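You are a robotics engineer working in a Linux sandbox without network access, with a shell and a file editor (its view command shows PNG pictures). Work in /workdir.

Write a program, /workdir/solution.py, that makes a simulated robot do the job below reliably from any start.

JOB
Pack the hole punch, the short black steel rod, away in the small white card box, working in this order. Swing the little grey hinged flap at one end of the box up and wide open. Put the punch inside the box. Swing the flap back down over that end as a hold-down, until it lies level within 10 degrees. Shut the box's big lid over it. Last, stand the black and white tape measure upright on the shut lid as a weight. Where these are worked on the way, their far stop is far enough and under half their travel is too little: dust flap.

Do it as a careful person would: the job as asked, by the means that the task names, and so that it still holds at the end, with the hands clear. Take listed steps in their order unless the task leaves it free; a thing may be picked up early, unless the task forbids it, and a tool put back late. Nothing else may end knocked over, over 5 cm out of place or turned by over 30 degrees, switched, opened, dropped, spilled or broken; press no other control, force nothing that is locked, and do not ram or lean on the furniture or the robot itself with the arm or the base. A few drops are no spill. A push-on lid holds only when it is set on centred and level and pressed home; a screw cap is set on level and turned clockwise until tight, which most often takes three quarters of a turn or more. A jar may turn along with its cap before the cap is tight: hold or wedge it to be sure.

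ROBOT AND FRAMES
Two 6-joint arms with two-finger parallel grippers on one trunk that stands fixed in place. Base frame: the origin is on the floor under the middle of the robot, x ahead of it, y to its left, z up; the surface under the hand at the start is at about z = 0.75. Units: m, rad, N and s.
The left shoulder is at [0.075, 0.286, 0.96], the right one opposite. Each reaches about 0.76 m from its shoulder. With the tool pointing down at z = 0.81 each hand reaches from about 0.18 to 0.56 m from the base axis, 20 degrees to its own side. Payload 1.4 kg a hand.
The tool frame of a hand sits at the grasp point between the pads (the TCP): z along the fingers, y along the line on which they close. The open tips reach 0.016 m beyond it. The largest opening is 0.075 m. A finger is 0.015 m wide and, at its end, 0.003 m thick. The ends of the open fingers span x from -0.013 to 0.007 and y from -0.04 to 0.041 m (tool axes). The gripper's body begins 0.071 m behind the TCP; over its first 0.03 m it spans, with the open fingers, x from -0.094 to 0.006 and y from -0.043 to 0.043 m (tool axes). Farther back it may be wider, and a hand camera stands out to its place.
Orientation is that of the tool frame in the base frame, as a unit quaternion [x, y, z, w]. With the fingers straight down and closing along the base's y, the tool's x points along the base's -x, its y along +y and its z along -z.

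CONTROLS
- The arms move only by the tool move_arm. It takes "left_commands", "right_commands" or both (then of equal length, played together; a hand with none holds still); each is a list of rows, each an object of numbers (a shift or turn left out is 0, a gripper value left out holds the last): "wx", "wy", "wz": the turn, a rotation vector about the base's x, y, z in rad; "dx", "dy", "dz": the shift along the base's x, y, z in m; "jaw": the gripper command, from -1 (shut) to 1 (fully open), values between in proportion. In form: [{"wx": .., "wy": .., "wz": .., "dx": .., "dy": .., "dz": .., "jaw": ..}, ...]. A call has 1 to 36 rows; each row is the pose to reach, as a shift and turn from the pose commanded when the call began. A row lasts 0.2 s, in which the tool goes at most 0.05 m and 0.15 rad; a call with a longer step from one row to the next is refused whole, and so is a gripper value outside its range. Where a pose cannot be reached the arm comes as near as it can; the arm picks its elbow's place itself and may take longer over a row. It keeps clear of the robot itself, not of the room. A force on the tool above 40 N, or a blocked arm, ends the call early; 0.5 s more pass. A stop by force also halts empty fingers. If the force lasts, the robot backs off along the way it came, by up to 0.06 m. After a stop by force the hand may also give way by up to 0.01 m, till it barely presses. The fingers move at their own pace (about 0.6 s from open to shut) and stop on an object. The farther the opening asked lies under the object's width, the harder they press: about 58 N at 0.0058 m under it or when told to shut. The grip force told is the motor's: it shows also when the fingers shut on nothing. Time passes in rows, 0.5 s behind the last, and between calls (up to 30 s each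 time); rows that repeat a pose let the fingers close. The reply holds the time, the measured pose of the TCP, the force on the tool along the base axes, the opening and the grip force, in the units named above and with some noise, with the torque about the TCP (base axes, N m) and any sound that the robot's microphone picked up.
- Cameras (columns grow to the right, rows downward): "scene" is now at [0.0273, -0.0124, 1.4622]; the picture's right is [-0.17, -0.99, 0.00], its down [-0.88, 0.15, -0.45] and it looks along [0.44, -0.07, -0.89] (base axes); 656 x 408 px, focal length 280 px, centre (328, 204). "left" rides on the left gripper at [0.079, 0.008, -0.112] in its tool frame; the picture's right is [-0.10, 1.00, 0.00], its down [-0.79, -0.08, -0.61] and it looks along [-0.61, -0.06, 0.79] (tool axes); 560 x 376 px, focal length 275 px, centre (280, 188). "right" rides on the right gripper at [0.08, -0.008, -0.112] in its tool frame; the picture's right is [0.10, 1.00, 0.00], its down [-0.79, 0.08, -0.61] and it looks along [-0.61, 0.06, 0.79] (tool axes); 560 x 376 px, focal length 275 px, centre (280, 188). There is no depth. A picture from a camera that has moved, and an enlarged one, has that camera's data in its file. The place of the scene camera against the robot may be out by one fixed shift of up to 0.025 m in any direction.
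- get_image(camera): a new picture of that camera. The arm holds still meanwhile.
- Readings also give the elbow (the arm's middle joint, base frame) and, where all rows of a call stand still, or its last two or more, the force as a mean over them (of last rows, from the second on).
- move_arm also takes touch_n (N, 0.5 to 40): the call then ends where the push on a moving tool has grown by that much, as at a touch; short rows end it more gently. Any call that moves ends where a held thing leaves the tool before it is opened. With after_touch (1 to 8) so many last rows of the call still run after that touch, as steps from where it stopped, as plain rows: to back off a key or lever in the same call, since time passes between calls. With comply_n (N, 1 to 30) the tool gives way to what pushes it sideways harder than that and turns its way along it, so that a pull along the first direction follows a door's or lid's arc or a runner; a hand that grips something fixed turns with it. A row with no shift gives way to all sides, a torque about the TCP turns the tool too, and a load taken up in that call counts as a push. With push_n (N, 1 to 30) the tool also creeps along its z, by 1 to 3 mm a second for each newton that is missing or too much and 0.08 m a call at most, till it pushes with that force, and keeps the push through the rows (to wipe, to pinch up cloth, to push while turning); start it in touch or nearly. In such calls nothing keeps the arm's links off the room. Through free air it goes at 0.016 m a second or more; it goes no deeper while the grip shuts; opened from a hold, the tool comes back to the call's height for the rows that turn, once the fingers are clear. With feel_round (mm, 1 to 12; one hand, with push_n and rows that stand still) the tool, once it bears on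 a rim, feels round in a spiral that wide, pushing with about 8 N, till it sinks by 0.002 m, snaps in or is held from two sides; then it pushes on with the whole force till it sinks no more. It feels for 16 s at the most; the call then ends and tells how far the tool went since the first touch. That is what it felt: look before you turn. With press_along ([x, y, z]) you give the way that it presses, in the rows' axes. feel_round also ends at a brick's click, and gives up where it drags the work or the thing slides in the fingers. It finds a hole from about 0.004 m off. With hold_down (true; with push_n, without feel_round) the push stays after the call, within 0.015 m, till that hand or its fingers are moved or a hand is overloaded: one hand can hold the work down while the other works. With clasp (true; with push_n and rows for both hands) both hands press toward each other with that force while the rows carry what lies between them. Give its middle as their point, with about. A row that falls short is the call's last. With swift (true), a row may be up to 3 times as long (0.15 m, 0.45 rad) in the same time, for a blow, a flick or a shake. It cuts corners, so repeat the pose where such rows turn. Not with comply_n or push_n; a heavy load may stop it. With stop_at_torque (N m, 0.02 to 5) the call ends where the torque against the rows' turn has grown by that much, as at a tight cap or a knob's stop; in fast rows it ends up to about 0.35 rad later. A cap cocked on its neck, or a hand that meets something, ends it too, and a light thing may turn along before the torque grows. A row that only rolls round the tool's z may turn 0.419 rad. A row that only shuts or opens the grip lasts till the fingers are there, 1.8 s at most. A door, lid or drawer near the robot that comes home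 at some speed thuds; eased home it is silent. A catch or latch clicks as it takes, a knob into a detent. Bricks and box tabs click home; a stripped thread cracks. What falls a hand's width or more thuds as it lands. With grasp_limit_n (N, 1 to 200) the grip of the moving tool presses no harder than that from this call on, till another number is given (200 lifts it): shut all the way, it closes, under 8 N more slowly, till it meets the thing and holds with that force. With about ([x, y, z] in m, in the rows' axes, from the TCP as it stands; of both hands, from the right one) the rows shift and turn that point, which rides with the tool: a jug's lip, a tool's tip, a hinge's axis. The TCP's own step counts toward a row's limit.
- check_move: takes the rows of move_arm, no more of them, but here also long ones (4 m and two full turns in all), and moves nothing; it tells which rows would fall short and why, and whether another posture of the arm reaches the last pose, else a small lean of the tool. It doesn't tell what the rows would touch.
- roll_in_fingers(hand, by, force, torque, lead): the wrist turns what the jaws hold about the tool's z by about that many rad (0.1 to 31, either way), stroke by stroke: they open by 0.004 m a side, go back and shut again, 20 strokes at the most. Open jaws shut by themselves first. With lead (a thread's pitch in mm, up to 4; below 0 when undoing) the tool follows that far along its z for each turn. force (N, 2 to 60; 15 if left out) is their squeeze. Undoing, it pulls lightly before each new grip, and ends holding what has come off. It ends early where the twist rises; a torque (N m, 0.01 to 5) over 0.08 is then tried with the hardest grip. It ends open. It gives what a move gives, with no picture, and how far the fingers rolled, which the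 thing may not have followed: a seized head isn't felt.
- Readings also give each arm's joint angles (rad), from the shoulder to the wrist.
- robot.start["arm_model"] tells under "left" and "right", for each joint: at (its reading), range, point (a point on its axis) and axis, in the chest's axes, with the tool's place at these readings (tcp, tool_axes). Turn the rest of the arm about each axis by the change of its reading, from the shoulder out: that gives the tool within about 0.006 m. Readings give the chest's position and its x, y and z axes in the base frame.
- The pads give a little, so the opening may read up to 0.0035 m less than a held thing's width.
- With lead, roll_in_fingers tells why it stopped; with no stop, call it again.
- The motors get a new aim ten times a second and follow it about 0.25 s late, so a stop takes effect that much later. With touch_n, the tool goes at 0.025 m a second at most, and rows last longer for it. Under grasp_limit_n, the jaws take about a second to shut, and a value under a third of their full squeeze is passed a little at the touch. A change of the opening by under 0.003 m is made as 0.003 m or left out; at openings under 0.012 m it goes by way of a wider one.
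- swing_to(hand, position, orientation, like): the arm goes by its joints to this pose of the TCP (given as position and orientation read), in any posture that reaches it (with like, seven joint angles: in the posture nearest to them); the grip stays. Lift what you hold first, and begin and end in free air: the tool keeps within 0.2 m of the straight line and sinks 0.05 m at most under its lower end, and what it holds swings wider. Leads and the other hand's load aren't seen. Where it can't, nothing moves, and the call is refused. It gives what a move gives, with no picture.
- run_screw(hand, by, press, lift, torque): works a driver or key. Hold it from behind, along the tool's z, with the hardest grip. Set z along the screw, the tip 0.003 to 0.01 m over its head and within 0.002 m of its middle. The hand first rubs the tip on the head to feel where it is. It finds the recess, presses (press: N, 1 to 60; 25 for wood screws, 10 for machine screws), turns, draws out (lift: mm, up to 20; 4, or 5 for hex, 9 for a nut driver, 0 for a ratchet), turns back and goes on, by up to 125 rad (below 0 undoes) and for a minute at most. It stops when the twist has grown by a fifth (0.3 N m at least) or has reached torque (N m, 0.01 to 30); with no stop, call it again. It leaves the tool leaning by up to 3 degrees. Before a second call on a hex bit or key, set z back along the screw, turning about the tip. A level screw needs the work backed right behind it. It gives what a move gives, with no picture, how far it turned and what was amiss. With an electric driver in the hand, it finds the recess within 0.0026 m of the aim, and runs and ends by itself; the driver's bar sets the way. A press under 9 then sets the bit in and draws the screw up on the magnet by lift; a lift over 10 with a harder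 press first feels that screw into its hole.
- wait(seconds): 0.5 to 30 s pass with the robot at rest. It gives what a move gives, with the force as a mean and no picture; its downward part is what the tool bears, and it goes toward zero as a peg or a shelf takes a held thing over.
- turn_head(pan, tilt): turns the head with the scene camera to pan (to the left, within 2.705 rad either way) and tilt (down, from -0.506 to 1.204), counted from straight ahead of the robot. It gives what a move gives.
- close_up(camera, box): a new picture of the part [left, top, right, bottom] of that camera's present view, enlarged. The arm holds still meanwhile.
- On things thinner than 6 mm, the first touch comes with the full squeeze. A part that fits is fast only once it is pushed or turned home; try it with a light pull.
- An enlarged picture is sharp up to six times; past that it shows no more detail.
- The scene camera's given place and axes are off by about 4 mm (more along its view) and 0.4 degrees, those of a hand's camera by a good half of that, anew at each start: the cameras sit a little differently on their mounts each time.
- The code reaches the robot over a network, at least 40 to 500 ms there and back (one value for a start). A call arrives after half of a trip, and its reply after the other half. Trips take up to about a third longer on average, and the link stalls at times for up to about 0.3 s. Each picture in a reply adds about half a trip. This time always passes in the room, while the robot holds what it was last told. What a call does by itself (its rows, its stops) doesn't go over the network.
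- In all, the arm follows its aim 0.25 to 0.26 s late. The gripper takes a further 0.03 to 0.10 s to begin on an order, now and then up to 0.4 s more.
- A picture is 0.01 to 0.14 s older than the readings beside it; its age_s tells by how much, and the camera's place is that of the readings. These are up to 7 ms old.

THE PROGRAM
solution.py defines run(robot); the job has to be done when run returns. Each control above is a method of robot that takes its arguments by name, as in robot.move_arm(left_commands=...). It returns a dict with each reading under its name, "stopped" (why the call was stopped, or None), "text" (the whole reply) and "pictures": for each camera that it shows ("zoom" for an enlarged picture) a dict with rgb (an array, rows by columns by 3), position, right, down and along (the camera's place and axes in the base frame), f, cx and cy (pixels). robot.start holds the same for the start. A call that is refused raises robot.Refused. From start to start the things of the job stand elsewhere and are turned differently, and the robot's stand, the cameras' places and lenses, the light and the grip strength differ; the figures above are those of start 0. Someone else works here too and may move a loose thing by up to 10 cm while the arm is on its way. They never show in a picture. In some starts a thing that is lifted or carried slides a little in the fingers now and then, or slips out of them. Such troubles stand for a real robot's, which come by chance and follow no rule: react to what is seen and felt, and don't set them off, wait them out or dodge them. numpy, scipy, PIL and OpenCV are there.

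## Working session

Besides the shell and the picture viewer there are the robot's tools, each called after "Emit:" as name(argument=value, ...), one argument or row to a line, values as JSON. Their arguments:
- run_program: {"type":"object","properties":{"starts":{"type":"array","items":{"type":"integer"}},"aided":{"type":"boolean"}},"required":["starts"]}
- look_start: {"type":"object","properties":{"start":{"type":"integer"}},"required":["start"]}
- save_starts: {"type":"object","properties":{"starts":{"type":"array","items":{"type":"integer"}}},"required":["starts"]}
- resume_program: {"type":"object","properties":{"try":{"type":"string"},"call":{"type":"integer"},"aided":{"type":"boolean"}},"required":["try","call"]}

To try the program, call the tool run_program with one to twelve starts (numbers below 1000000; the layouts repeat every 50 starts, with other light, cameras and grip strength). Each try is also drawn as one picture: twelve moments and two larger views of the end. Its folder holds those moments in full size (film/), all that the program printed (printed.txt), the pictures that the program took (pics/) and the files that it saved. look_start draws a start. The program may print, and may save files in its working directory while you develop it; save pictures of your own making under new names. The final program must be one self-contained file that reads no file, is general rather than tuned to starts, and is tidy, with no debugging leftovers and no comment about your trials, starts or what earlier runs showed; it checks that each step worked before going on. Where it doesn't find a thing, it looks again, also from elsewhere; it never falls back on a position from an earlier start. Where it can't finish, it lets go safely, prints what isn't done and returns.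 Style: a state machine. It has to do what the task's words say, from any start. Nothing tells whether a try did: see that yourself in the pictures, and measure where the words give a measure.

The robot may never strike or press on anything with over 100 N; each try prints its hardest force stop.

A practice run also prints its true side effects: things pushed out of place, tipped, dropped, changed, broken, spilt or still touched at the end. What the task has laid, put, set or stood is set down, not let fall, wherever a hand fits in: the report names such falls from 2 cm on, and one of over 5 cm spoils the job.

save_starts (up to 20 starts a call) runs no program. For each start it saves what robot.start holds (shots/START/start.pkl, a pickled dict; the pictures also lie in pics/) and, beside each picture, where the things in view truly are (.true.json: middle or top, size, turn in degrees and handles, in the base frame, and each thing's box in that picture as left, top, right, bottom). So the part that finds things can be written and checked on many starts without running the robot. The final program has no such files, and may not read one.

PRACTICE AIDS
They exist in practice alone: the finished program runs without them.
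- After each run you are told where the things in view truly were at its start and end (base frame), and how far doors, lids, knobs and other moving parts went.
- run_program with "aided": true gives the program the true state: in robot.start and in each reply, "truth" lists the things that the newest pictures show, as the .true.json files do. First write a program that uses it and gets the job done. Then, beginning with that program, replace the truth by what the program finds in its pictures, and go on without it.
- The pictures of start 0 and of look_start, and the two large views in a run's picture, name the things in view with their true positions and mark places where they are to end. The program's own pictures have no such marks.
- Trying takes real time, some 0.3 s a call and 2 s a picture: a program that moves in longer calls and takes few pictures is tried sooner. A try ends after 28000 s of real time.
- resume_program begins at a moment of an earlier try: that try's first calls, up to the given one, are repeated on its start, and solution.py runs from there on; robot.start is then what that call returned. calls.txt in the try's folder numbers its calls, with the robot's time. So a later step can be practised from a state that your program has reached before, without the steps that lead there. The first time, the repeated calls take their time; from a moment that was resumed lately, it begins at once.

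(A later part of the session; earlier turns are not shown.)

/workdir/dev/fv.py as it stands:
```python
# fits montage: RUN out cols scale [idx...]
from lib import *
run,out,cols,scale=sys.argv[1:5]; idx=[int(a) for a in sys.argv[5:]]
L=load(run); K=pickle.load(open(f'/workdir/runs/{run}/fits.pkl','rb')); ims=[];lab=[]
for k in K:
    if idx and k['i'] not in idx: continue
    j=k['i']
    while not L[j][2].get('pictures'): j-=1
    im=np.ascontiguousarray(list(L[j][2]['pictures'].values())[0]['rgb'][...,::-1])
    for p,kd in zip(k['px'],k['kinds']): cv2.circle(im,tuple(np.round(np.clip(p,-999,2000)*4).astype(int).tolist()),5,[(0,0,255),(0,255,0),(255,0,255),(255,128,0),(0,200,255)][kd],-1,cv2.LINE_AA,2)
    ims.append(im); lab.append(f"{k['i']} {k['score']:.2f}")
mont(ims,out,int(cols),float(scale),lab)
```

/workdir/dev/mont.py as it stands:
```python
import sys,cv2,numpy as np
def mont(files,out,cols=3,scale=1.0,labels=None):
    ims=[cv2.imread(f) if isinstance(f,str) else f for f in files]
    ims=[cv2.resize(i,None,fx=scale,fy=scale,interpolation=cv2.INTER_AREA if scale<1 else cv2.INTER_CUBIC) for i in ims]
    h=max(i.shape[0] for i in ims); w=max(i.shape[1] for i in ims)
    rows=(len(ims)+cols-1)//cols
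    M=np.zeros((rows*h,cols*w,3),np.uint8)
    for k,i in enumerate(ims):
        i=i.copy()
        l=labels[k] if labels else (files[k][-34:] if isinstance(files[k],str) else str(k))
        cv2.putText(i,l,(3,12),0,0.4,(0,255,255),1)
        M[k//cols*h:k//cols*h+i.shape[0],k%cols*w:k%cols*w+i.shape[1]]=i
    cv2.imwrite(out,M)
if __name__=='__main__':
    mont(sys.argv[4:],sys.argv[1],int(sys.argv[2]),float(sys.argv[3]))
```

Emit:
run_program(
  starts=[1,2,5,6,7,8,9,10,11,12,13,33],
  aided=true,
)

```text
start 1: the program ran to its end; ended at 206 s after 126 calls; force stops 0; side effects: none; picture: runs/011_start1/film.png
truly, at the start (base frame, m): dust flap middle [0.403, -0.106, 0.812], turned to -0.0 degrees (shut -5.0, open 130.0); hole punch middle [0.382, -0.277, 0.756], turned 0.0 degrees; small white box top [0.375, -0.06, 0.753], turned -61.0 degrees; box lid middle [0.431, -0.029, 0.86], turned to 110.0 degrees (shut 0.0, open 150.0); tape measure middle [0.429, 0.102, 0.783], turned -134.0 degrees; small box middle [0.375, -0.06, 0.781], turned -61.0 degrees; new wrist strap middle [0.55, -0.116, 0.752]; marking pen middle [0.313, 0.35, 0.755], turned -90.0 degrees; polish sponge middle [0.555, -0.39, 0.766]
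truly, at the end (base frame, m): box lid middle [0.373, -0.07, 0.813], turned to -0.0 degrees (shut 0.0, open 150.0); tape measure middle [0.381, -0.066, 0.849], turned -180.0 degrees; small box middle [0.379, -0.066, 0.781], turned -60.0 degrees; marking pen middle [0.313, 0.35, 0.755], turned -90.0 degrees; polish sponge middle [0.555, -0.39, 0.766]
truly, parts that move: dust flap turns from -5 (shut) to 130 (open) degrees: -0 at the start, -5 to 123.6 on the way, -5 at the end; box lid turns from 0 (shut) to 150 (open) degrees: 110 at the start, -0 to 110.1 on the way, -0 at the end; strap end turns from -70 (shut) to 70 (open) degrees: 0 at the start, 0 to 0 on the way, 0 at the end; pouch mouth turns from 0 (shut) to 26 (open) degrees: -0 at the start, -0 to -0 on the way, -0 at the end

start 2: the program ran to its end; ended at 210 s after 127 calls; force stops 0; side effects: none; picture: runs/011_start2/film.png
truly, at the start (base frame, m): dust flap middle [0.43, 0.014, 0.812], turned to -0.0 degrees (shut -5.0, open 130.0); hole punch middle [0.382, -0.227, 0.756], turned 0.0 degrees; small white box top [0.385, 0.045, 0.753], turned -37.0 degrees; box lid middle [0.423, 0.096, 0.86], turned to 110.0 degrees (shut 0.0, open 150.0); tape measure middle [0.341, 0.299, 0.783], turned -7.0 degrees; small box middle [0.385, 0.045, 0.781], turned -37.0 degrees; marking pen middle [0.313, 0.4, 0.755], turned -90.0 degrees; new wrist strap middle [0.55, -0.066, 0.752]; wrist strap tab middle [0.55, 0.057, 0.753], turned -90.0 degrees; strap end middle [0.55, 0.024, 0.752], turned to 0.0 degrees (shut -70.0, open 70.0)
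truly, at the end (base frame, m): box lid middle [0.377, 0.056, 0.813], turned to -0.0 degrees (shut 0.0, open 150.0); tape measure middle [0.341, 0.299, 0.783], turned -7.0 degrees; small box middle [0.381, 0.061, 0.781], turned -44.0 degrees; marking pen middle [0.313, 0.4, 0.755], turned -90.0 degrees; polish sponge middle [0.555, -0.34, 0.766]
truly, parts that move: dust flap turns from -5 (shut) to 130 (open) degrees: -0 at the start, -5 to 130 on the way, -5 at the end; box lid turns from 0 (shut) to 150 (open) degrees: 110 at the start, -0 to 111.4 on the way, -0 at the end; strap end turns from -70 (shut) to 70 (open) degrees: 0 at the start, 0 to 0 on the way, 0 at the end; strap end turns from -70 (shut) to 70 (open) degrees: 0 at the start, 0 to 0 on the way, 0 at the end; strap end turns from -70 (shut) to 70 (open) degrees: -0 at the start, -0 to -0 on the way, -0 at the end
[127] not done

start 5: the program ran to its end; ended at 190 s after 125 calls; force stops 0; side effects: none; picture: runs/011_start5/film.png
truly, at the start (base frame, m): dust flap middle [0.375, 0.029, 0.812], turned to -0.0 degrees (shut -5.0, open 130.0); hole punch middle [0.382, -0.177, 0.756], turned 0.0 degrees; small white box top [0.381, 0.083, 0.753], turned -99.0 degrees; box lid middle [0.444, 0.073, 0.86], turned to 110.0 degrees (shut 0.0, open 150.0); tape measure middle [0.414, 0.295, 0.783], turned -179.0 degrees; small box middle [0.381, 0.083, 0.781], turned -99.0 degrees; marking pen middle [0.313, 0.45, 0.755], turned -90.0 degrees; wrist strap tab middle [0.55, 0.107, 0.753], turned -90.0 degrees; new wrist strap middle [0.55, -0.016, 0.752]; ring tab middle [0.694, 0.26, 0.753], turned 10.0 degrees
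truly, at the end (base frame, m): dust flap middle [0.383, 0.031, 0.811], turned to -5.0 degrees (shut -5.0, open 130.0); box lid middle [0.379, 0.085, 0.813], turned to -0.0 degrees (shut 0.0, open 150.0); tape measure middle [0.386, 0.083, 0.849], turned 174.0 degrees; small box middle [0.386, 0.085, 0.781], turned -95.0 degrees; marking pen middle [0.313, 0.45, 0.755], turned -90.0 degrees; polish sponge middle [0.555, -0.29, 0.766]
truly, parts that move: dust flap turns from -5 (shut) to 130 (open) degrees: -0 at the start, -5 to 122.9 on the way, -5 at the end; box lid turns from 0 (shut) to 150 (open) degrees: 110 at the start, -0 to 110.1 on the way, -0 at the end; strap end turns from -70 (shut) to 70 (open) degrees: 0 at the start, 0 to 0 on the way, 0 at the end; pouch mouth turns from 0 (shut) to 26 (open) degrees: -0 at the start, -0 to -0 on the way, -0 at the end

start 6: the program ran to its end; ended at 211 s after 136 calls; force stops 0; side effects: none; picture: runs/011_start6/film.png
truly, at the start (base frame, m): dust flap middle [0.398, 0.011, 0.812], turned to -0.0 degrees (shut -5.0, open 130.0); hole punch middle [0.382, -0.227, 0.756], turned 0.0 degrees; small white box top [0.386, 0.064, 0.753], turned -79.0 degrees; box lid middle [0.449, 0.076, 0.86], turned to 110.0 degrees (shut 0.0, open 150.0); tape measure middle [0.491, 0.123, 0.783], turned -99.0 degrees; small box middle [0.386, 0.064, 0.781], turned -79.0 degrees; marking pen middle [0.313, 0.4, 0.755], turned -90.0 degrees; strap end middle [0.55, 0.024, 0.752], turned to 0.0 degrees (shut -70.0, open 70.0); new wrist strap middle [0.55, -0.066, 0.752]
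truly, at the end (base frame, m): dust flap middle [0.404, 0.008, 0.811], turned to -5.0 degrees (shut -5.0, open 130.0); box lid middle [0.383, 0.059, 0.813], turned to -0.0 degrees (shut 0.0, open 150.0); tape measure middle [0.39, 0.064, 0.849], turned 177.0 degrees; small box middle [0.39, 0.061, 0.781], turned -77.0 degrees; marking pen middle [0.313, 0.4, 0.755], turned -90.0 degrees; polish sponge middle [0.555, -0.34, 0.766]; strapless pouch middle [0.588, 0.508, 0.776], turned -87.0 degrees
truly, parts that move: dust flap turns from -5 (shut) to 130 (open) degrees: -0 at the start, -5 to 127.5 on the way, -5 at the end; box lid turns from 0 (shut) to 150 (open) degrees: 110 at the start, -0 to 110.1 on the way, -0 at the end; strap end turns from -70 (shut) to 70 (open) degrees: 0 at the start, 0 to 0 on the way, 0 at the end; pouch mouth turns from 0 (shut) to 26 (open) degrees: -0 at the start, -0 to -0 on the way, -0 at the end; strap end turns from -70 (shut) to 70 (open) degrees: 0 at the start, 0 to 0 on the way, 0 at the end

start 7: the program ran to its end; ended at 207 s after 127 calls; force stops 0; side effects: none; picture: runs/011_start7/film.png
truly, at the start (base frame, m): dust flap middle [0.401, -0.029, 0.812], turned to -0.0 degrees (shut -5.0, open 130.0); hole punch middle [0.332, -0.177, 0.756], turned 0.0 degrees; small white box top [0.383, 0.022, 0.753], turned -73.0 degrees; box lid middle [0.444, 0.041, 0.86], turned to 110.0 degrees (shut 0.0, open 150.0); tape measure middle [0.385, 0.29, 0.783], turned 110.0 degrees; small box middle [0.383, 0.022, 0.781], turned -73.0 degrees; wrist strap tab middle [0.5, 0.107, 0.753], turned -90.0 degrees; new wrist strap middle [0.5, -0.016, 0.752]; polish sponge middle [0.505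, -0.29, 0.766]; marking pen middle [0.263, 0.45, 0.755], turned -90.0 degrees; polish tin middle [0.6, -0.31, 0.759], turned -90.0 degrees; ring tab middle [0.644, 0.26, 0.753], turned 10.0 degrees
truly, at the end (base frame, m): box lid middle [0.382, 0.021, 0.813], turned to -0.0 degrees (shut 0.0, open 150.0); tape measure middle [0.39, 0.023, 0.849], turned -177.0 degrees; small box middle [0.388, 0.024, 0.781], turned -71.0 degrees; marking pen middle [0.263, 0.45, 0.755], turned -90.0 degrees; polish sponge middle [0.505, -0.29, 0.766]; strapless pouch middle [0.538, 0.558, 0.776], turned -87.0 degrees; pouch mouth middle [0.545, 0.558, 0.793], turned to -0.0 degrees (shut 0.0, open 26.0)
truly, parts that move: dust flap turns from -5 (shut) to 130 (open) degrees: -0 at the start, -5 to 127.4 on the way, -5 at the end; box lid turns from 0 (shut) to 150 (open) degrees: 110 at the start, -0 to 110.1 on the way, -0 at the end; pouch mouth turns from 0 (shut) to 26 (open) degrees: -0 at the start, -0 to -0 on the way, -0 at the end; strap end turns from -70 (shut) to 70 (open) degrees: -0 at the start, -0 to -0 on the way, 0 at the end; strap end turns from -70 (shut) to 70 (open) degrees: 0 at the start, 0 to 0 on the way, 0 at the end; strap end turns from -70 (shut) to 70 (open) degrees: -0 at the start, -0 to -0 on the way, -0 at the end

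start 8: the program ran to its end; ended at 243 s after 143 calls; force stops 0; side effects: none; picture: runs/011_start8/film.png
truly, at the start (base frame, m): dust flap middle [0.423, 0.04, 0.812], turned to -0.0 degrees (shut -5.0, open 130.0); hole punch middle [0.382, -0.177, 0.756], turned 0.0 degrees; small white box top [0.448, 0.088, 0.753], turned -120.0 degrees; box lid middle [0.504, 0.056, 0.86], turned to 110.0 degrees (shut 0.0, open 150.0); tape measure middle [0.509, 0.312, 0.783], turned 111.0 degrees; small box middle [0.448, 0.088, 0.781], turned -120.0 degrees; marking pen middle [0.313, 0.45, 0.755], turned -90.0 degrees; new wrist strap middle [0.55, -0.016, 0.752]; polish sponge middle [0.555, -0.29, 0.766]
truly, at the end (base frame, m): dust flap middle [0.419, 0.038, 0.811], turned to -3.0 degrees (shut -5.0, open 130.0); box lid middle [0.44, 0.089, 0.813], turned to -0.0 degrees (shut 0.0, open 150.0); tape measure middle [0.443, 0.084, 0.849], turned 179.0 degrees; small box middle [0.446, 0.085, 0.781], turned -121.0 degrees; marking pen middle [0.313, 0.45, 0.755], turned -90.0 degrees; polish sponge middle [0.555, -0.29, 0.766]
truly, parts that move: dust flap turns from -5 (shut) to 130 (open) degrees: -0 at the start, -3 to 126.8 on the way, -3 at the end; box lid turns from 0 (shut) to 150 (open) degrees: 110 at the start, -0 to 110.1 on the way, -0 at the end; pouch mouth turns from 0 (shut) to 26 (open) degrees: -0 at the start, -0 to -0 on the way, -0 at the end; strap end turns from -70 (shut) to 70 (open) degrees: 0 at the start, 0 to 0 on the way, 0 at the end
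[51] TAKE_PUNCH: the fingers did not close on the punch

start 9: the program ran to its end; ended at 241 s after 124 calls; force stops 0; side effects: none; picture: runs/011_start9/film.png
truly, at the start (base frame, m): dust flap middle [0.423, -0.083, 0.812], turned to -0.0 degrees (shut -5.0, open 130.0); hole punch middle [0.382, -0.277, 0.756], turned 0.0 degrees; small white box top [0.381, -0.048, 0.753], turned -42.0 degrees; box lid middle [0.424, 0.0, 0.86], turned to 110.0 degrees (shut 0.0, open 150.0); tape measure middle [0.48, 0.235, 0.783], turned -1.0 degrees; small box middle [0.381, -0.048, 0.781], turned -42.0 degrees; new wrist strap middle [0.55, -0.116, 0.752]; marking pen middle [0.313, 0.35, 0.755], turned -90.0 degrees; strap end middle [0.55, -0.026, 0.752], turned to 0.0 degrees (shut -70.0, open 70.0); polish sponge middle [0.555, -0.39, 0.766]
truly, at the end (base frame, m): box lid middle [0.404, -0.043, 0.813], turned to -0.0 degrees (shut 0.0, open 150.0); tape measure middle [0.413, -0.041, 0.849], turned 6.0 degrees; small box middle [0.409, -0.037, 0.781], turned -39.0 degrees; marking pen middle [0.313, 0.35, 0.755], turned -90.0 degrees; polish sponge middle [0.555, -0.39, 0.766]
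truly, parts that move: dust flap turns from -5 (shut) to 130 (open) degrees: -0 at the start, -5 to 125.7 on the way, -5 at the end; box lid turns from 0 (shut) to 150 (open) degrees: 110 at the start, -0 to 114 on the way, -0 at the end; strap end turns from -70 (shut) to 70 (open) degrees: 0 at the start, 0 to 0 on the way, 0 at the end; strap end turns from -70 (shut) to 70 (open) degrees: 0 at the start, 0 to 0 on the way, 0 at the end; strap end turns from -70 (shut) to 70 (open) degrees: -0 at the start, -0 to -0 on the way, -0 at the end; pouch mouth turns from 0 (shut) to 26 (open) degrees: -0 at the start, -0 to -0 on the way, -0 at the end

start 10: the program ran to its end; ended at 205 s after 125 calls; force stops 0; side effects: none; picture: runs/011_start10/film.png
truly, at the start (base frame, m): dust flap middle [0.328, -0.105, 0.812], turned to -0.0 degrees (shut -5.0, open 130.0); hole punch middle [0.332, -0.277, 0.756], turned 0.0 degrees; small white box top [0.318, -0.052, 0.753], turned -81.0 degrees; box lid middle [0.381, -0.042, 0.86], turned to 110.0 degrees (shut 0.0, open 150.0); tape measure middle [0.391, 0.252, 0.783], turned -174.0 degrees; small box middle [0.318, -0.052, 0.781], turned -81.0 degrees; new wrist strap middle [0.5, -0.116, 0.752]; wrist strap tab middle [0.5, 0.007, 0.753], turned -90.0 degrees; strap end middle [0.5, -0.026, 0.752], turned to 0.0 degrees (shut -70.0, open 70.0); marking pen middle [0.263, 0.35, 0.755], turned -90.0 degrees; polish sponge middle [0.505, -0.39, 0.766]
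truly, at the end (base frame, m): box lid middle [0.375, -0.082, 0.813], turned to -0.0 degrees (shut 0.0, open 150.0); tape measure middle [0.384, -0.081, 0.849], turned 178.0 degrees; small box middle [0.381, -0.08, 0.781], turned -76.0 degrees; marking pen middle [0.263, 0.35, 0.755], turned -90.0 degrees; polish sponge middle [0.505, -0.39, 0.766]; strapless pouch middle [0.538, 0.458, 0.776], turned -87.0 degrees; pouch mouth middle [0.545, 0.458, 0.793], turned to -0.0 degrees (shut 0.0, open 26.0)
truly, parts that move: dust flap turns from -5 (shut) to 130 (open) degrees: -0 at the start, -5 to 130 on the way, -5 at the end; box lid turns from 0 (shut) to 150 (open) degrees: 110 at the start, -0 to 110.1 on the way, -0 at the end; strap end turns from -70 (shut) to 70 (open) degrees: 0 at the start, 0 to 0 on the way, 0 at the end; pouch mouth turns from 0 (shut) to 26 (open) degrees: -0 at the start, -0 to -0 on the way, -0 at the end; strap end turns from -70 (shut) to 70 (open) degrees: 0 at the start, 0 to 0 on the way, 0 at the end; strap end turns from -70 (shut) to 70 (open) degrees: -0 at the start, -0 to -0 on the way, -0 at the end

start 11: the program ran to its end; ended at 239 s after 129 calls; force stops 0; side effects: none; picture: runs/011_start11/film.png
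truly, at the start (base frame, m): dust flap middle [0.434, 0.0, 0.812], turned to -0.0 degrees (shut -5.0, open 130.0); hole punch middle [0.432, -0.227, 0.756], turned 0.0 degrees; small white box top [0.428, 0.054, 0.753], turned -86.0 degrees; box lid middle [0.492, 0.059, 0.86], turned to 110.0 degrees (shut 0.0, open 150.0); tape measure middle [0.508, 0.372, 0.783], turned -114.0 degrees; small box middle [0.428, 0.054, 0.781], turned -86.0 degrees; marking pen middle [0.363, 0.4, 0.755], turned -90.0 degrees; new wrist strap middle [0.6, -0.066, 0.752]
truly, at the end (base frame, m): box lid middle [0.422, 0.05, 0.813], turned to -0.0 degrees (shut 0.0, open 150.0); tape measure middle [0.428, 0.053, 0.849], turned -175.0 degrees; small box middle [0.429, 0.051, 0.781], turned -84.0 degrees; marking pen middle [0.363, 0.4, 0.755], turned -90.0 degrees
truly, parts that move: dust flap turns from -5 (shut) to 130 (open) degrees: -0 at the start, -5 to 125.2 on the way, -5 at the end; box lid turns from 0 (shut) to 150 (open) degrees: 110 at the start, -0 to 110.1 on the way, -0 at the end; strap end turns from -70 (shut) to 70 (open) degrees: 0 at the start, 0 to 0 on the way, 0 at the end; pouch mouth turns from 0 (shut) to 26 (open) degrees: -0 at the start, -0 to -0 on the way, -0 at the end; zip slider slides from 0 (shut) to 127 (open) mm: 0 at the start, 0 to 0 on the way, 0 at the end

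start 12: the program ran to its end; ended at 181 s after 119 calls; force stops 0; side effects: none; picture: runs/011_start12/film.png
truly, at the start (base frame, m): dust flap middle [0.369, -0.075, 0.812], turned to -0.0 degrees (shut -5.0, open 130.0); hole punch middle [0.332, -0.227, 0.756], turned 0.0 degrees; small white box top [0.383, -0.023, 0.753], turned -107.0 degrees; box lid middle [0.444, -0.042, 0.86], turned to 110.0 degrees (shut 0.0, open 150.0); tape measure middle [0.334, 0.325, 0.783], turned 105.0 degrees; small box middle [0.383, -0.023, 0.781], turned -107.0 degrees; new wrist strap middle [0.5, -0.066, 0.752]; wrist strap tab middle [0.5, 0.057, 0.753], turned -90.0 degrees; strap end middle [0.5, 0.024, 0.752], turned to 0.0 degrees (shut -70.0, open 70.0); polish sponge middle [0.505, -0.34, 0.766]; marking pen middle [0.263, 0.4, 0.755], turned -90.0 degrees; polish tin middle [0.6, -0.36, 0.759], turned -90.0 degrees
truly, at the end (base frame, m): dust flap middle [0.374, -0.078, 0.811], turned to -5.0 degrees (shut -5.0, open 130.0); box lid middle [0.379, -0.024, 0.813], turned to -0.0 degrees (shut 0.0, open 150.0); tape measure middle [0.386, -0.028, 0.849], turned -1.0 degrees; small box middle [0.386, -0.026, 0.781], turned -105.0 degrees; marking pen middle [0.263, 0.4, 0.755], turned -90.0 degrees; polish sponge middle [0.505, -0.34, 0.766]; strapless pouch middle [0.538, 0.508, 0.776], turned -87.0 degrees; pouch mouth middle [0.545, 0.508, 0.793], turned to -0.0 degrees (shut 0.0, open 26.0)
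truly, parts that move: dust flap turns from -5 (shut) to 130 (open) degrees: -0 at the start, -5 to 119.1 on the way, -5 at the end; box lid turns from 0 (shut) to 150 (open) degrees: 110 at the start, -0 to 110.1 on the way, -0 at the end; strap end turns from -70 (shut) to 70 (open) degrees: 0 at the start, 0 to 0 on the way, 0 at the end; pouch mouth turns from 0 (shut) to 26 (open) degrees: -0 at the start, -0 to -0 on the way, -0 at the end; strap end turns from -70 (shut) to 70 (open) degrees: 0 at the start, 0 to 0 on the way, 0 at the end; strap end turns from -70 (shut) to 70 (open) degrees: -0 at the start, -0 to -0 on the way, -0 at the end; zip slider slides from 0 (shut) to 127 (open) mm: 0 at the start, 0 to 0 on the way, 0 at the end

start 13: the program ran to its end; ended at 205 s after 107 calls; force stops 0; side effects: none; picture: runs/011_start13/film.png
truly, at the start (base frame, m): dust flap middle [0.485, -0.049, 0.812], turned to -0.0 degrees (shut -5.0, open 130.0); hole punch middle [0.482, -0.228, 0.756], turned 0.0 degrees; small white box top [0.483, 0.005, 0.753], turned -90.0 degrees; box lid middle [0.547, 0.005, 0.86], turned to 110.0 degrees (shut 0.0, open 150.0); tape measure middle [0.49, 0.269, 0.783], turned 22.0 degrees; small box middle [0.483, 0.005, 0.781], turned -90.0 degrees; marking pen middle [0.413, 0.4, 0.755], turned -90.0 degrees; new wrist strap middle [0.65, -0.066, 0.752]
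truly, at the end (base frame, m): dust flap middle [0.49, -0.055, 0.811], turned to -5.0 degrees (shut -5.0, open 130.0); hole punch middle [0.485, -0.018, 0.76], turned -5.0 degrees; small white box top [0.486, -0.001, 0.753], turned -88.0 degrees; box lid middle [0.55, 0.001, 0.86], turned to 110.1 degrees (shut 0.0, open 150.0); tape measure middle [0.49, 0.269, 0.783], turned 22.0 degrees; small box middle [0.486, -0.001, 0.781], turned -88.0 degrees; marking pen middle [0.413, 0.4, 0.755], turned -90.0 degrees
truly, parts that move: dust flap turns from -5 (shut) to 130 (open) degrees: -0 at the start, -5 to 127.6 on the way, -5 at the end; box lid turns from 0 (shut) to 150 (open) degrees: 110 at the start, 110 to 110.1 on the way, 110.1 at the end; strap end turns from -70 (shut) to 70 (open) degrees: 0 at the start, 0 to 0 on the way, -0 at the end
[87] SHUT_LID: the right hand does not see the thing where it was
[95] SHUT_LID: the right hand does not see the thing where it was
[103] SHUT_LID: the right hand does not see the thing where it was
[107] not done

start 33: the program ran to its end; ended at 211 s after 130 calls; force stops 0; side effects: ring box was pushed out of place; picture: runs/011_start33/film.png
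truly, at the start (base frame, m): dust flap middle [0.537, -0.079, 0.812], turned to -0.0 degrees (shut -5.0, open 130.0); hole punch middle [0.432, -0.228, 0.756], turned 0.0 degrees; small white box top [0.523, -0.027, 0.753], turned -78.0 degrees; box lid middle [0.586, -0.013, 0.86], turned to 110.0 degrees (shut 0.0, open 150.0); tape measure middle [0.498, 0.4, 0.783], turned 170.0 degrees; small box middle [0.523, -0.027, 0.781], turned -78.0 degrees; new wrist strap middle [0.6, -0.066, 0.752]; marking pen middle [0.363, 0.4, 0.755], turned -90.0 degrees; wrist strap tab middle [0.6, 0.057, 0.753], turned -90.0 degrees; polish sponge middle [0.605, -0.34, 0.766]
truly, at the end (base frame, m): dust flap middle [0.352, -0.178, 0.811], turned to -5.0 degrees (shut -5.0, open 130.0); hole punch middle [0.353, -0.118, 0.76], turned 27.0 degrees; small white box top [0.321, -0.133, 0.753], turned -57.0 degrees; box lid middle [0.397, -0.084, 0.837], turned to 150.0 degrees (shut 0.0, open 150.0); tape measure middle [0.498, 0.4, 0.783], turned 170.0 degrees; small box middle [0.321, -0.133, 0.781], turned -57.0 degrees; marking pen middle [0.363, 0.4, 0.755], turned -90.0 degrees
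truly, parts that move: dust flap turns from -5 (shut) to 130 (open) degrees: -0 at the start, -5 to 127.7 on the way, -5 at the end; box lid turns from 0 (shut) to 150 (open) degrees: 110 at the start, 109.9 to 150 on the way, 150 at the end; pouch mouth turns from 0 (shut) to 26 (open) degrees: -0 at the start, -0 to -0 on the way, -0 at the end; strap end turns from -70 (shut) to 70 (open) degrees: 0 at the start, 0 to 0 on the way, 0 at the end
[130] not done
```

```bash
cd /workdir; python3 dev/sm.py 011 > dev/s.txt; wc dev/s.txt
```

```text
  117  1782 10217 dev/s.txt
```

```bash
cd /workdir && awk '/^011/{p=($1~/start(2|8|9|10|13|33)$/)} p' dev/s.txt; python3 dev/tl.py 011_start33 80 100 | cut -c1-200
```

```text
011_start33 real 262 cpu 36 f1 l110 s.9 [-0.0 110.0 [523,-27] -78] 
 8 RAISE_FLAP l1.0 (5mm 2d .92) (1mm 0d .79) f58 l110 s.89 [58.7 110.0 [523,-29] -78] 
 19 OPEN_FLAP r0.98 (17mm 2d .81) (6mm 1d .79) (1mm 0d .74) f130 l110 s.87 [127.3 110.0 [526,-30] -77] 
 35 TAKE_PUNCH r1.0 (15mm 1d .94) (4mm 0d .92) low5.6/8.2N 
 54 LAY_PUNCH (10mm 2d .92) (2mm 0d .87) low1.3/2.9N dark 0.000752 0.967032967032967 f130 l110 s.86 [127.3 109.9 [526,-31] -76] 
 76 CLOSE_FLAP r1.0 (19mm 3d .79) (7mm 0d .71) (0mm 0d .69) f-5 l110 s.89 [-5.0 109.9 [526,-30] -76] 
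 89 SHUT_LID l0.56 (5mm 2d .92) (5mm 0d .74) f-5 l148 s.97 [-5.0 148.3 [336,-122] -59] 
 104 SHUT_LID r0.97 (18mm 2d .95) (3mm 0d .89) f-5 l150 s.97 [-5.0 150.0 [326,-129] -58] 
 117 SHUT_LID r0.97 (18mm 2d .95) (2mm 0d .89) f-5 l150 s.97 [-5.0 150.0 [321,-133] -57] 
 130 GIVE_UP not done
011_start13 real 250 cpu 32 f1 l110 s.94 [-0.0 110.0 [483,5] -90] 
 8 RAISE_FLAP l1.0 (17mm 5d .93) (2mm 1d .85) f58 l110 s.92 [57.3 110.0 [483,4] -90] 
 18 OPEN_FLAP r0.98 (7mm 2d .85) (3mm 1d .89) f127 l110 s.89 [126.5 110.1 [486,0] -88] 
 35 TAKE_PUNCH r1.0 (40mm 2d .95) (12mm 0d .93) (2mm 0d .92) low14.7/8.5N 
 54 LAY_PUNCH (20mm 4d .91) (2mm 1d .92) low6.2/5.2N dark 0.000696 0.9308099308099308 f127 l110 s.9 [126.5 110.1 [486,-1] -88] 
 72 CLOSE_FLAP r1.0 (11mm 2d .79) (5mm 0d .73) f-5 l110 s.94 [-5.0 110.1 [486,-1] -88] 
 83 SHUT_LID r0.64 (10mm 2d .88) (7mm 0d .5) SHUT_LID: the right hand does not see the thing where it was 
 87 RECOVER f-5 l110 s.94 [-5.0 110.1 [486,-1] -88] 
 91 SHUT_LID r0.64 (10mm 2d .89) (7mm 0d .49) SHUT_LID: the right hand does not see the thing where it was 
 95 RECOVER f-5 l110 s.94 [-5.0 110.1 [486,-1] -88] 
 99 SHUT_LID r0.64 (10mm 2d .88) (7mm 0d .5) SHUT_LID: the right hand does not see the thing where it was 
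 103 RECOVER f-5 l110 s.94 [-5.0 110.1 [486,-1] -88] 
 107 GIVE_UP not done
011_start10 real 264 cpu 35 f1 l110 s.96 [-0.0 110.0 [318,-52] -81] 
 8 RAISE_FLAP l1.0 (42mm 4d .69) (26mm 2d .9) (3mm 0d .84) f49 l118 s.87 [50.7 110.0 [378,-70] -75] 
 20 OPEN_FLAP r0.98 (17mm 2d .83) (7mm 1d .82) (0mm 0d .81) f130 l110 s.87 [130.0 110.0 [380,-79] -76] 
 37 TAKE_PUNCH r1.0 (40mm 2d .96) (15mm 0d .94) (2mm 0d .92) low16.2/19.6N 
 53 LAY_PUNCH (28mm 5d .88) (6mm 1d .93) (1mm 0d .94) low10.1/6.6N dark 0.000736 0.9865689865689866 f130 l110 s.87 [130.0 110.1 [381,-80] -76] 
 72 CLOSE_FLAP r1.0 (15mm 4d .8) (3mm 0d .72) f-5 l110 s.9 [-5.0 110.1 [381,-80] -76] 
 82 SHUT_LID r0.87 (16mm 3d .89) (2mm 0d .73) fNone l0 s.93 [-5.0 -0.0 [381,-80] -76] 
 94 TAKE_TAPE l1.0 (12mm 5d .94) (1mm 0d .93) 
 106 STAND_TAPE (12mm 3d .97) (3mm 0d .97) low1.2/6.7N fNone l0 s.91 [-5.0 -0.0 [381,-80] -76] onlid 0.93 [0.002 0.004 0.065]
011_start2 real 257 cpu 33 f1 l110 s.97 [-0.0 110.0 [385,45] -37] 
 8 RAISE_FLAP r1.0 (13mm 4d .87) (4mm 1d .83) f58 l110 s.97 [60.6 110.0 [389,41] -38] 
 17 OPEN_FLAP r0.98 (18mm 4d .78) (3mm 0d .89) f130 l110 s.93 [130.0 109.9 [400,42] -41] 
 32 TAKE_PUNCH r1.0 (16mm 1d .95) (3mm 0d .94) low7.6/11.4N 
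 50 LAY_PUNCH (21mm 3d .93) (4mm 1d .94) low2.8/4.3N dark 0.00078 0.9690679690679691 f130 l110 s.92 [130.0 110.8 [400,42] -41] 
 74 CLOSE_FLAP r1.0 (13mm 3d .83) (2mm 0d .79) f94 l110 s.95 [91.6 110.9 [381,61] -44] 
 86 CLOSE_FLAP r1.0 (17mm 4d .84) (2mm 1d .83) f-5 l110 s.96 [-5.0 110.9 [381,61] -44] 
 97 SHUT_LID l0.97 (10mm 3d .95) (3mm 0d .94) fNone l4 s.93 [-5.0 -0.0 [381,61] -44] 
 107 SHUT_LID l0.97 (10mm 1d .96) (3mm 0d .96) fNone l4 s.94 [-5.0 -0.0 [381,61] -44] 
 117 SHUT_LID l0.97 (10mm 2d .96) (3mm 0d .96) fNone l4 s.93 [-5.0 -0.0 [381,61] -44] 
 127 GIVE_UP not done
011_start9 real 283 cpu 35 f-2 l110 s.96 [-0.0 110.0 [381,-48] -42] 
 8 RAISE_FLAP r1.0 (56mm 4d .86) (8mm 0d .84) (2mm 0d .83) f55 l108 s.96 [61.2 110.0 [426,-18] -38] 
 19 OPEN_FLAP r0.98 (14mm 1d .8) (1mm 0d .84) f127 l110 s.93 [125.7 110.1 [423,-17] -39] 
 33 TAKE_PUNCH r1.0 (18mm 1d .95) (2mm 0d .95) low5.4/13.3N 
 51 LAY_PUNCH (8mm 1d .94) (2mm 0d .94) low3.4/3.9N dark 0.00082 0.9743589743589743 f127 l112 s.92 [125.7 113.6 [421,-19] -40] 
 72 CLOSE_FLAP r1.0 (12mm 2d .84) (1mm 0d .81) f-5 l112 s.96 [-5.0 113.6 [421,-19] -40] 
 83 SHUT_LID l0.9 (16mm 2d .96) (4mm 1d .91) (1mm 0d .92) fNone l0 s.95 [-5.0 -0.0 [409,-37] -39] 
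 95 TAKE_TAPE l1.0 (18mm 4d .95) (4mm 0d .95) 
 107 STAND_TAPE (9mm 3d .95) (1mm 0d .96) low9.2/4.2N fNone l0 s.94 [-5.0 -0.0 [409,-37] -39] onlid 0.96 [0.008 0.002 0.064]
011_start8 real 292 cpu 37 f1 l110 s.89 [-0.0 110.0 [448,88] -120] 
 8 RAISE_FLAP l1.0 (16mm 2d .89) (4mm 1d .84) f61 l110 s.91 [62.8 110.0 [446,85] -120] 
 17 OPEN_FLAP l0.98 (17mm 2d .85) (4mm 1d .87) f130 l110 s.93 [126.8 110.1 [447,85] -122] 
 31 TAKE_PUNCH l0.52 (22mm 1d .93) (1mm 0d .93) low2.6/5.6N TAKE_PUNCH: the fingers did not close on the punch 
 51 RECOVER f130 l110 s.92 [126.8 110.1 [447,85] -122] 
 56 TAKE_PUNCH r1.0 (10mm 1d .96) (0mm 0d .95) low7.0/9.7N 
 71 LAY_PUNCH (9mm 2d .81) (1mm 0d .82) low6.3/4.1N dark 0.000572 0.8262108262108262 f130 l110 s.92 [126.8 110.0 [445,86] -122] 
 90 CLOSE_FLAP l1.0 (19mm 3d .89) (2mm 1d .79) f-2 l110 s.89 [-3.0 110.1 [445,86] -122] 
 100 SHUT_LID l0.77 (19mm 3d .93) (1mm 0d .75) fNone l0 s.95 [-3.0 -0.0 [445,86] -121] 
 112 TAKE_TAPE l1.0 (19mm 3d .95) (2mm 0d .94) 
 124 STAND_TAPE (8mm 1d .96) (1mm 0d .96) low3.5/2.8N fNone l0 s.92 [-3.0 -0.0 [446,85] -121] onlid 0.94 [0.001 0.002 0.063]
   [80]   align right [ 0.2 -6.6 -1.1] [0.1 0.2 0.2] 0.71 0.69
81 r t126.1 n1 [0.556,-0.155,0.863] e[1,0,3] F[-6,0,1] g0.0/43  
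   [82]   align right [-0.1 -0.1 -0.3] [-0.  0.  0.] 0.69 0.68
83 r t127.8 n1 [0.556,-0.155,0.863] e[1,0,3] F[-5,0,0] g0.0/44  
84 r t128.6 n1 [0.556,-0.154,0.862] e[1,1,5] F[-2,1,2] g0.0/44  
85 r t132.8 n18 [0.542,-0.083,0.835] e[5,0,11] F[1,0,3] g0.0/44  {'heard': 'thud'} box=([0.526,-0.03,0.781],-76.0,0) flap=-5.0
86 r t134.2 n4 [0.535,-0.085,0.866] e[-3,-2,-8] F[0,1,-2] g0.0/44  
   [86]  STATE CHECK
87 r t138.0 n16 [0.22,-0.351,1.036] e[3,2,2] F[2,-1,3] g0.0/44  
   [88]   examine [ 0.522 -0.027  0.75 ] -76 0.89
   [89]   angle [(35, -5), (33, -2), (12, 1), (0, 73), (0, 70)]
   [89]   BOX [ 0.522 -0.027  0.75 ] -76.2 flap -5 lid 110 0.89 0.7501
   [89]  STATE SHUT_LID
   [89]   way left 0.56 0.44
90 l t143.6 n20 [0.431,0.017,0.888] e[0,-2,7] F[0,1,2] g0.0/43  
   [91]   align left [ 1.7 -5.   1. ] [-0.6  1.4 -0.9] 0.92 0.81
92 l t146.9 n8 [0.612,-0.001,0.945] e[-1,-1,5] F[-14,5,-2] g0.0/42  
   [93]   align left [ 3.7  3.2 -1.1] [-0.2 -0.2 -0.2] 0.74 0.41
94 l t148.5 n1 [0.616,0.002,0.945] e[-1,-2,6] F[-8,3,-1] g0.0/42  
95 l t149.3 n1 [0.616,0.003,0.943] e[0,-1,8] F[6,-4,3] g0.0/43  
96 l t150.1 n1 [0.616,0.004,0.94] e[-1,-1,8] F[0,0,1] g0.0/42  
97 l t155.5 n24 [0.506,-0.023,0.863] e[5,1,11] F[2,1,2] g0.0/42   box=([0.371,-0.088,0.781],-66.0,0) lid=150.0 punch=([0.388,-0.086,0.76],34.0,88)
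98 l t157.1 n5 [0.498,-0.025,0.824] e[5,0,9] F[-2,2,3] g0.0/42   box=([0.35,-0.112,0.795],-61.0,21) punch=([0.364,-0.109,0.768],94.0,93)
99 l t158.5 n4 [0.491,-0.023,0.856] e[-1,2,-8] F[0,1,-2] g0.0/42   box=([0.336,-0.122,0.781],-59.0,0) lid=148.3 punch=([0.363,-0.109,0.76],31.0,88)
   [99]  STATE CHECK
100 l t163.7 n23 [0.201,0.484,1.016] e[2,2,1] F[2,2,3] g0.0/43  
```

```bash
cd /workdir && python3 dev/tl.py 011_start10 37 60 | cut -c1-150 | grep -v "lower"; grep -E "align right" runs/011_start13/notes.txt; python3 dev/fv.py 011_start10 dev/a.png 4 0.8 19 40 42 44;  python3 dev/fv.py 011_start13 dev/b.png 4 0.8 38 40 85 87; python3 dev/fv.py 011_start2 dev/c.png 4 0.8 76 78 101 106; cat > dev/stack.py <<'E'
import cv2,sys; sys.path.insert(0,'/workdir/dev')
from mont import mont
mont([cv2.imread(f'/workdir/dev/{x}.png') for x in sys.argv[1]],'/workdir/dev/m1.png',1,1,['']*9)
E
python3 dev/stack.py abc
```

```text
   [37]   angle [(33, 130), (0, 73), (0, 70), (0, 67), (-5, 34)]
   [37]   BOX [ 0.387 -0.079  0.75 ] -75.8 flap 130 lid 110 0.87 0.7503
   [37]  STATE TAKE_PUNCH
   [39]   examine [ 0.338 -0.276  0.757] 93 0.92
   [39]   way right 1.0 0.0
40 r t82.6 n19 [0.34,-0.3,0.848] e[1,-2,5] F[0,0,2] g40.1/0  
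   [41]   align right [-13.9  30.9 -22.1] [-1.8 -0.1 -1.3] 0.96 1.0
42 r t85.1 n4 [0.324,-0.25,0.774] e[1,0,3] F[2,-1,2] g40.1/0  
   [43]   align right [  4.3 -14.2   1.9] [ 0.1  0.  -0.3] 0.94 1.0
44 r t87.0 n2 [0.325,-0.264,0.775] e[-2,1,1] F[-2,1,-1] g40.1/0  
   [45]   align right [0.2 2.3 0.4] [-0.  -0.  -0.1] 0.92 1.0
46 r t88.7 n1 [0.325,-0.263,0.775] e[-2,-1,1] F[-2,-2,0] g40.1/0  
47 r t90.0 n3 [0.329,-0.263,0.766] e[1,-1,5] F[-1,-1,8] g40.1/0  
48 r t90.9 n1 [0.329,-0.263,0.766] e[1,-1,9] F[-4,-1,12] g40.1/0  
49 r t91.8 n1 [0.329,-0.263,0.765] e[1,-1,12] F[-4,-1,15] g40.1/0  
50 r t92.7 n1 [0.329,-0.263,0.765] e[2,-1,16] F[-5,-1,20] g40.3/1  
51 r t93.8 n2 [0.329,-0.263,0.766] e[1,-1,1] F[3,0,0] g40.1/0  
52 r t95.6 n4 [0.328,-0.263,0.766] e[0,-1,1] F[3,-1,0] g9.9/57   punch=([0.33,-0.278,0.756],0.0,88)
53 r t96.5 n1 [0.325,-0.263,0.771] e[-3,-1,-3] F[2,-1,-3] g9.9/57   punch=([0.327,-0.278,0.761],0.0,88)
   [53]  STATE LAY_PUNCH
54 r t100.0 n13 [0.377,-0.066,0.87] e[-1,0,0] F[-1,-1,-2] g9.7/57   punch=([0.382,-0.077,0.863],-9.0,78)
55 get_image right punch=([0.382,-0.078,0.863],-9.0,78)
   [55]   align right [ -7.9 -24.1  12. ] [1.8 4.4 0.8] 0.88 0.55
56 r t102.2 n3 [0.379,-0.095,0.844] e[-1,-1,-4] F[4,2,0] g9.7/57   punch=([0.382,-0.106,0.831],25.0,94)
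   [57]   align right [-1.4  5.5  2.2] [ 0.   1.2 -0.3] 0.93 0.55
58 r t104.1 n1 [0.38,-0.091,0.85] e[0,-3,0] F[-5,-3,-1] g9.7/57   punch=([0.384,-0.102,0.837],26.0,95)
   [59]   align right [-0.8  0.4 -0.3] [-0.1  0.2  0.2] 0.94 0.56
60 r t106.0 n1 [0.38,-0.09,0.85] e[0,-2,1] F[-3,-2,-1] g9.7/57  
[20]   align right [ 5.2  1.8 -4.9] [ 1.6  1.5 -0.5] 0.85 0.78
[22]   align right [ 2.  -1.9  0.4] [ 0.2 -0.4  0.7] 0.89 0.45
[41]   align right [  6.6  33.2 -22.1] [-1.5 -0.1 -1.3] 0.95 1.0
[43]   align right [ -0.1 -11.3   4.4] [0.2 0.  0.1] 0.93 1.0
[45]   align right [ 0.6 -1.7  0.9] [-0.   0.  -0.3] 0.92 1.0
[56]   align right [ -0.2 -14.2  13.9] [3.1 1.8 1.3] 0.91 0.56
[58]   align right [-0.2  0.3  2.2] [-0.   1.  -0.1] 0.92 0.5
[74]   align right [7.8 6.7 3.5] [1.6 0.4 0.7] 0.79 0.81
[76]   align right [ 2.4 -3.9 -2. ] [-0.1 -0.  -0. ] 0.73 0.69
[85]   align right [ 7.1  7.1 -0.8] [1.6 1.  0.3] 0.88 0.79
[87]   align right [ 3.2 -6.5  0.3] [-0.1 -0.1 -0. ] 0.5 0.3
[93]   align right [ 7.1  7.2 -0.9] [1.7 1.  0.3] 0.89 0.79
[95]   align right [ 3.1 -6.8  0.4] [-0.1 -0.   0. ] 0.49 0.29
[101]   align right [ 6.9  7.  -0.7] [1.7 1.  0.3] 0.88 0.79
[103]   align right [ 3.  -6.8  0.4] [-0.2 -0.  -0. ] 0.5 0.3
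```

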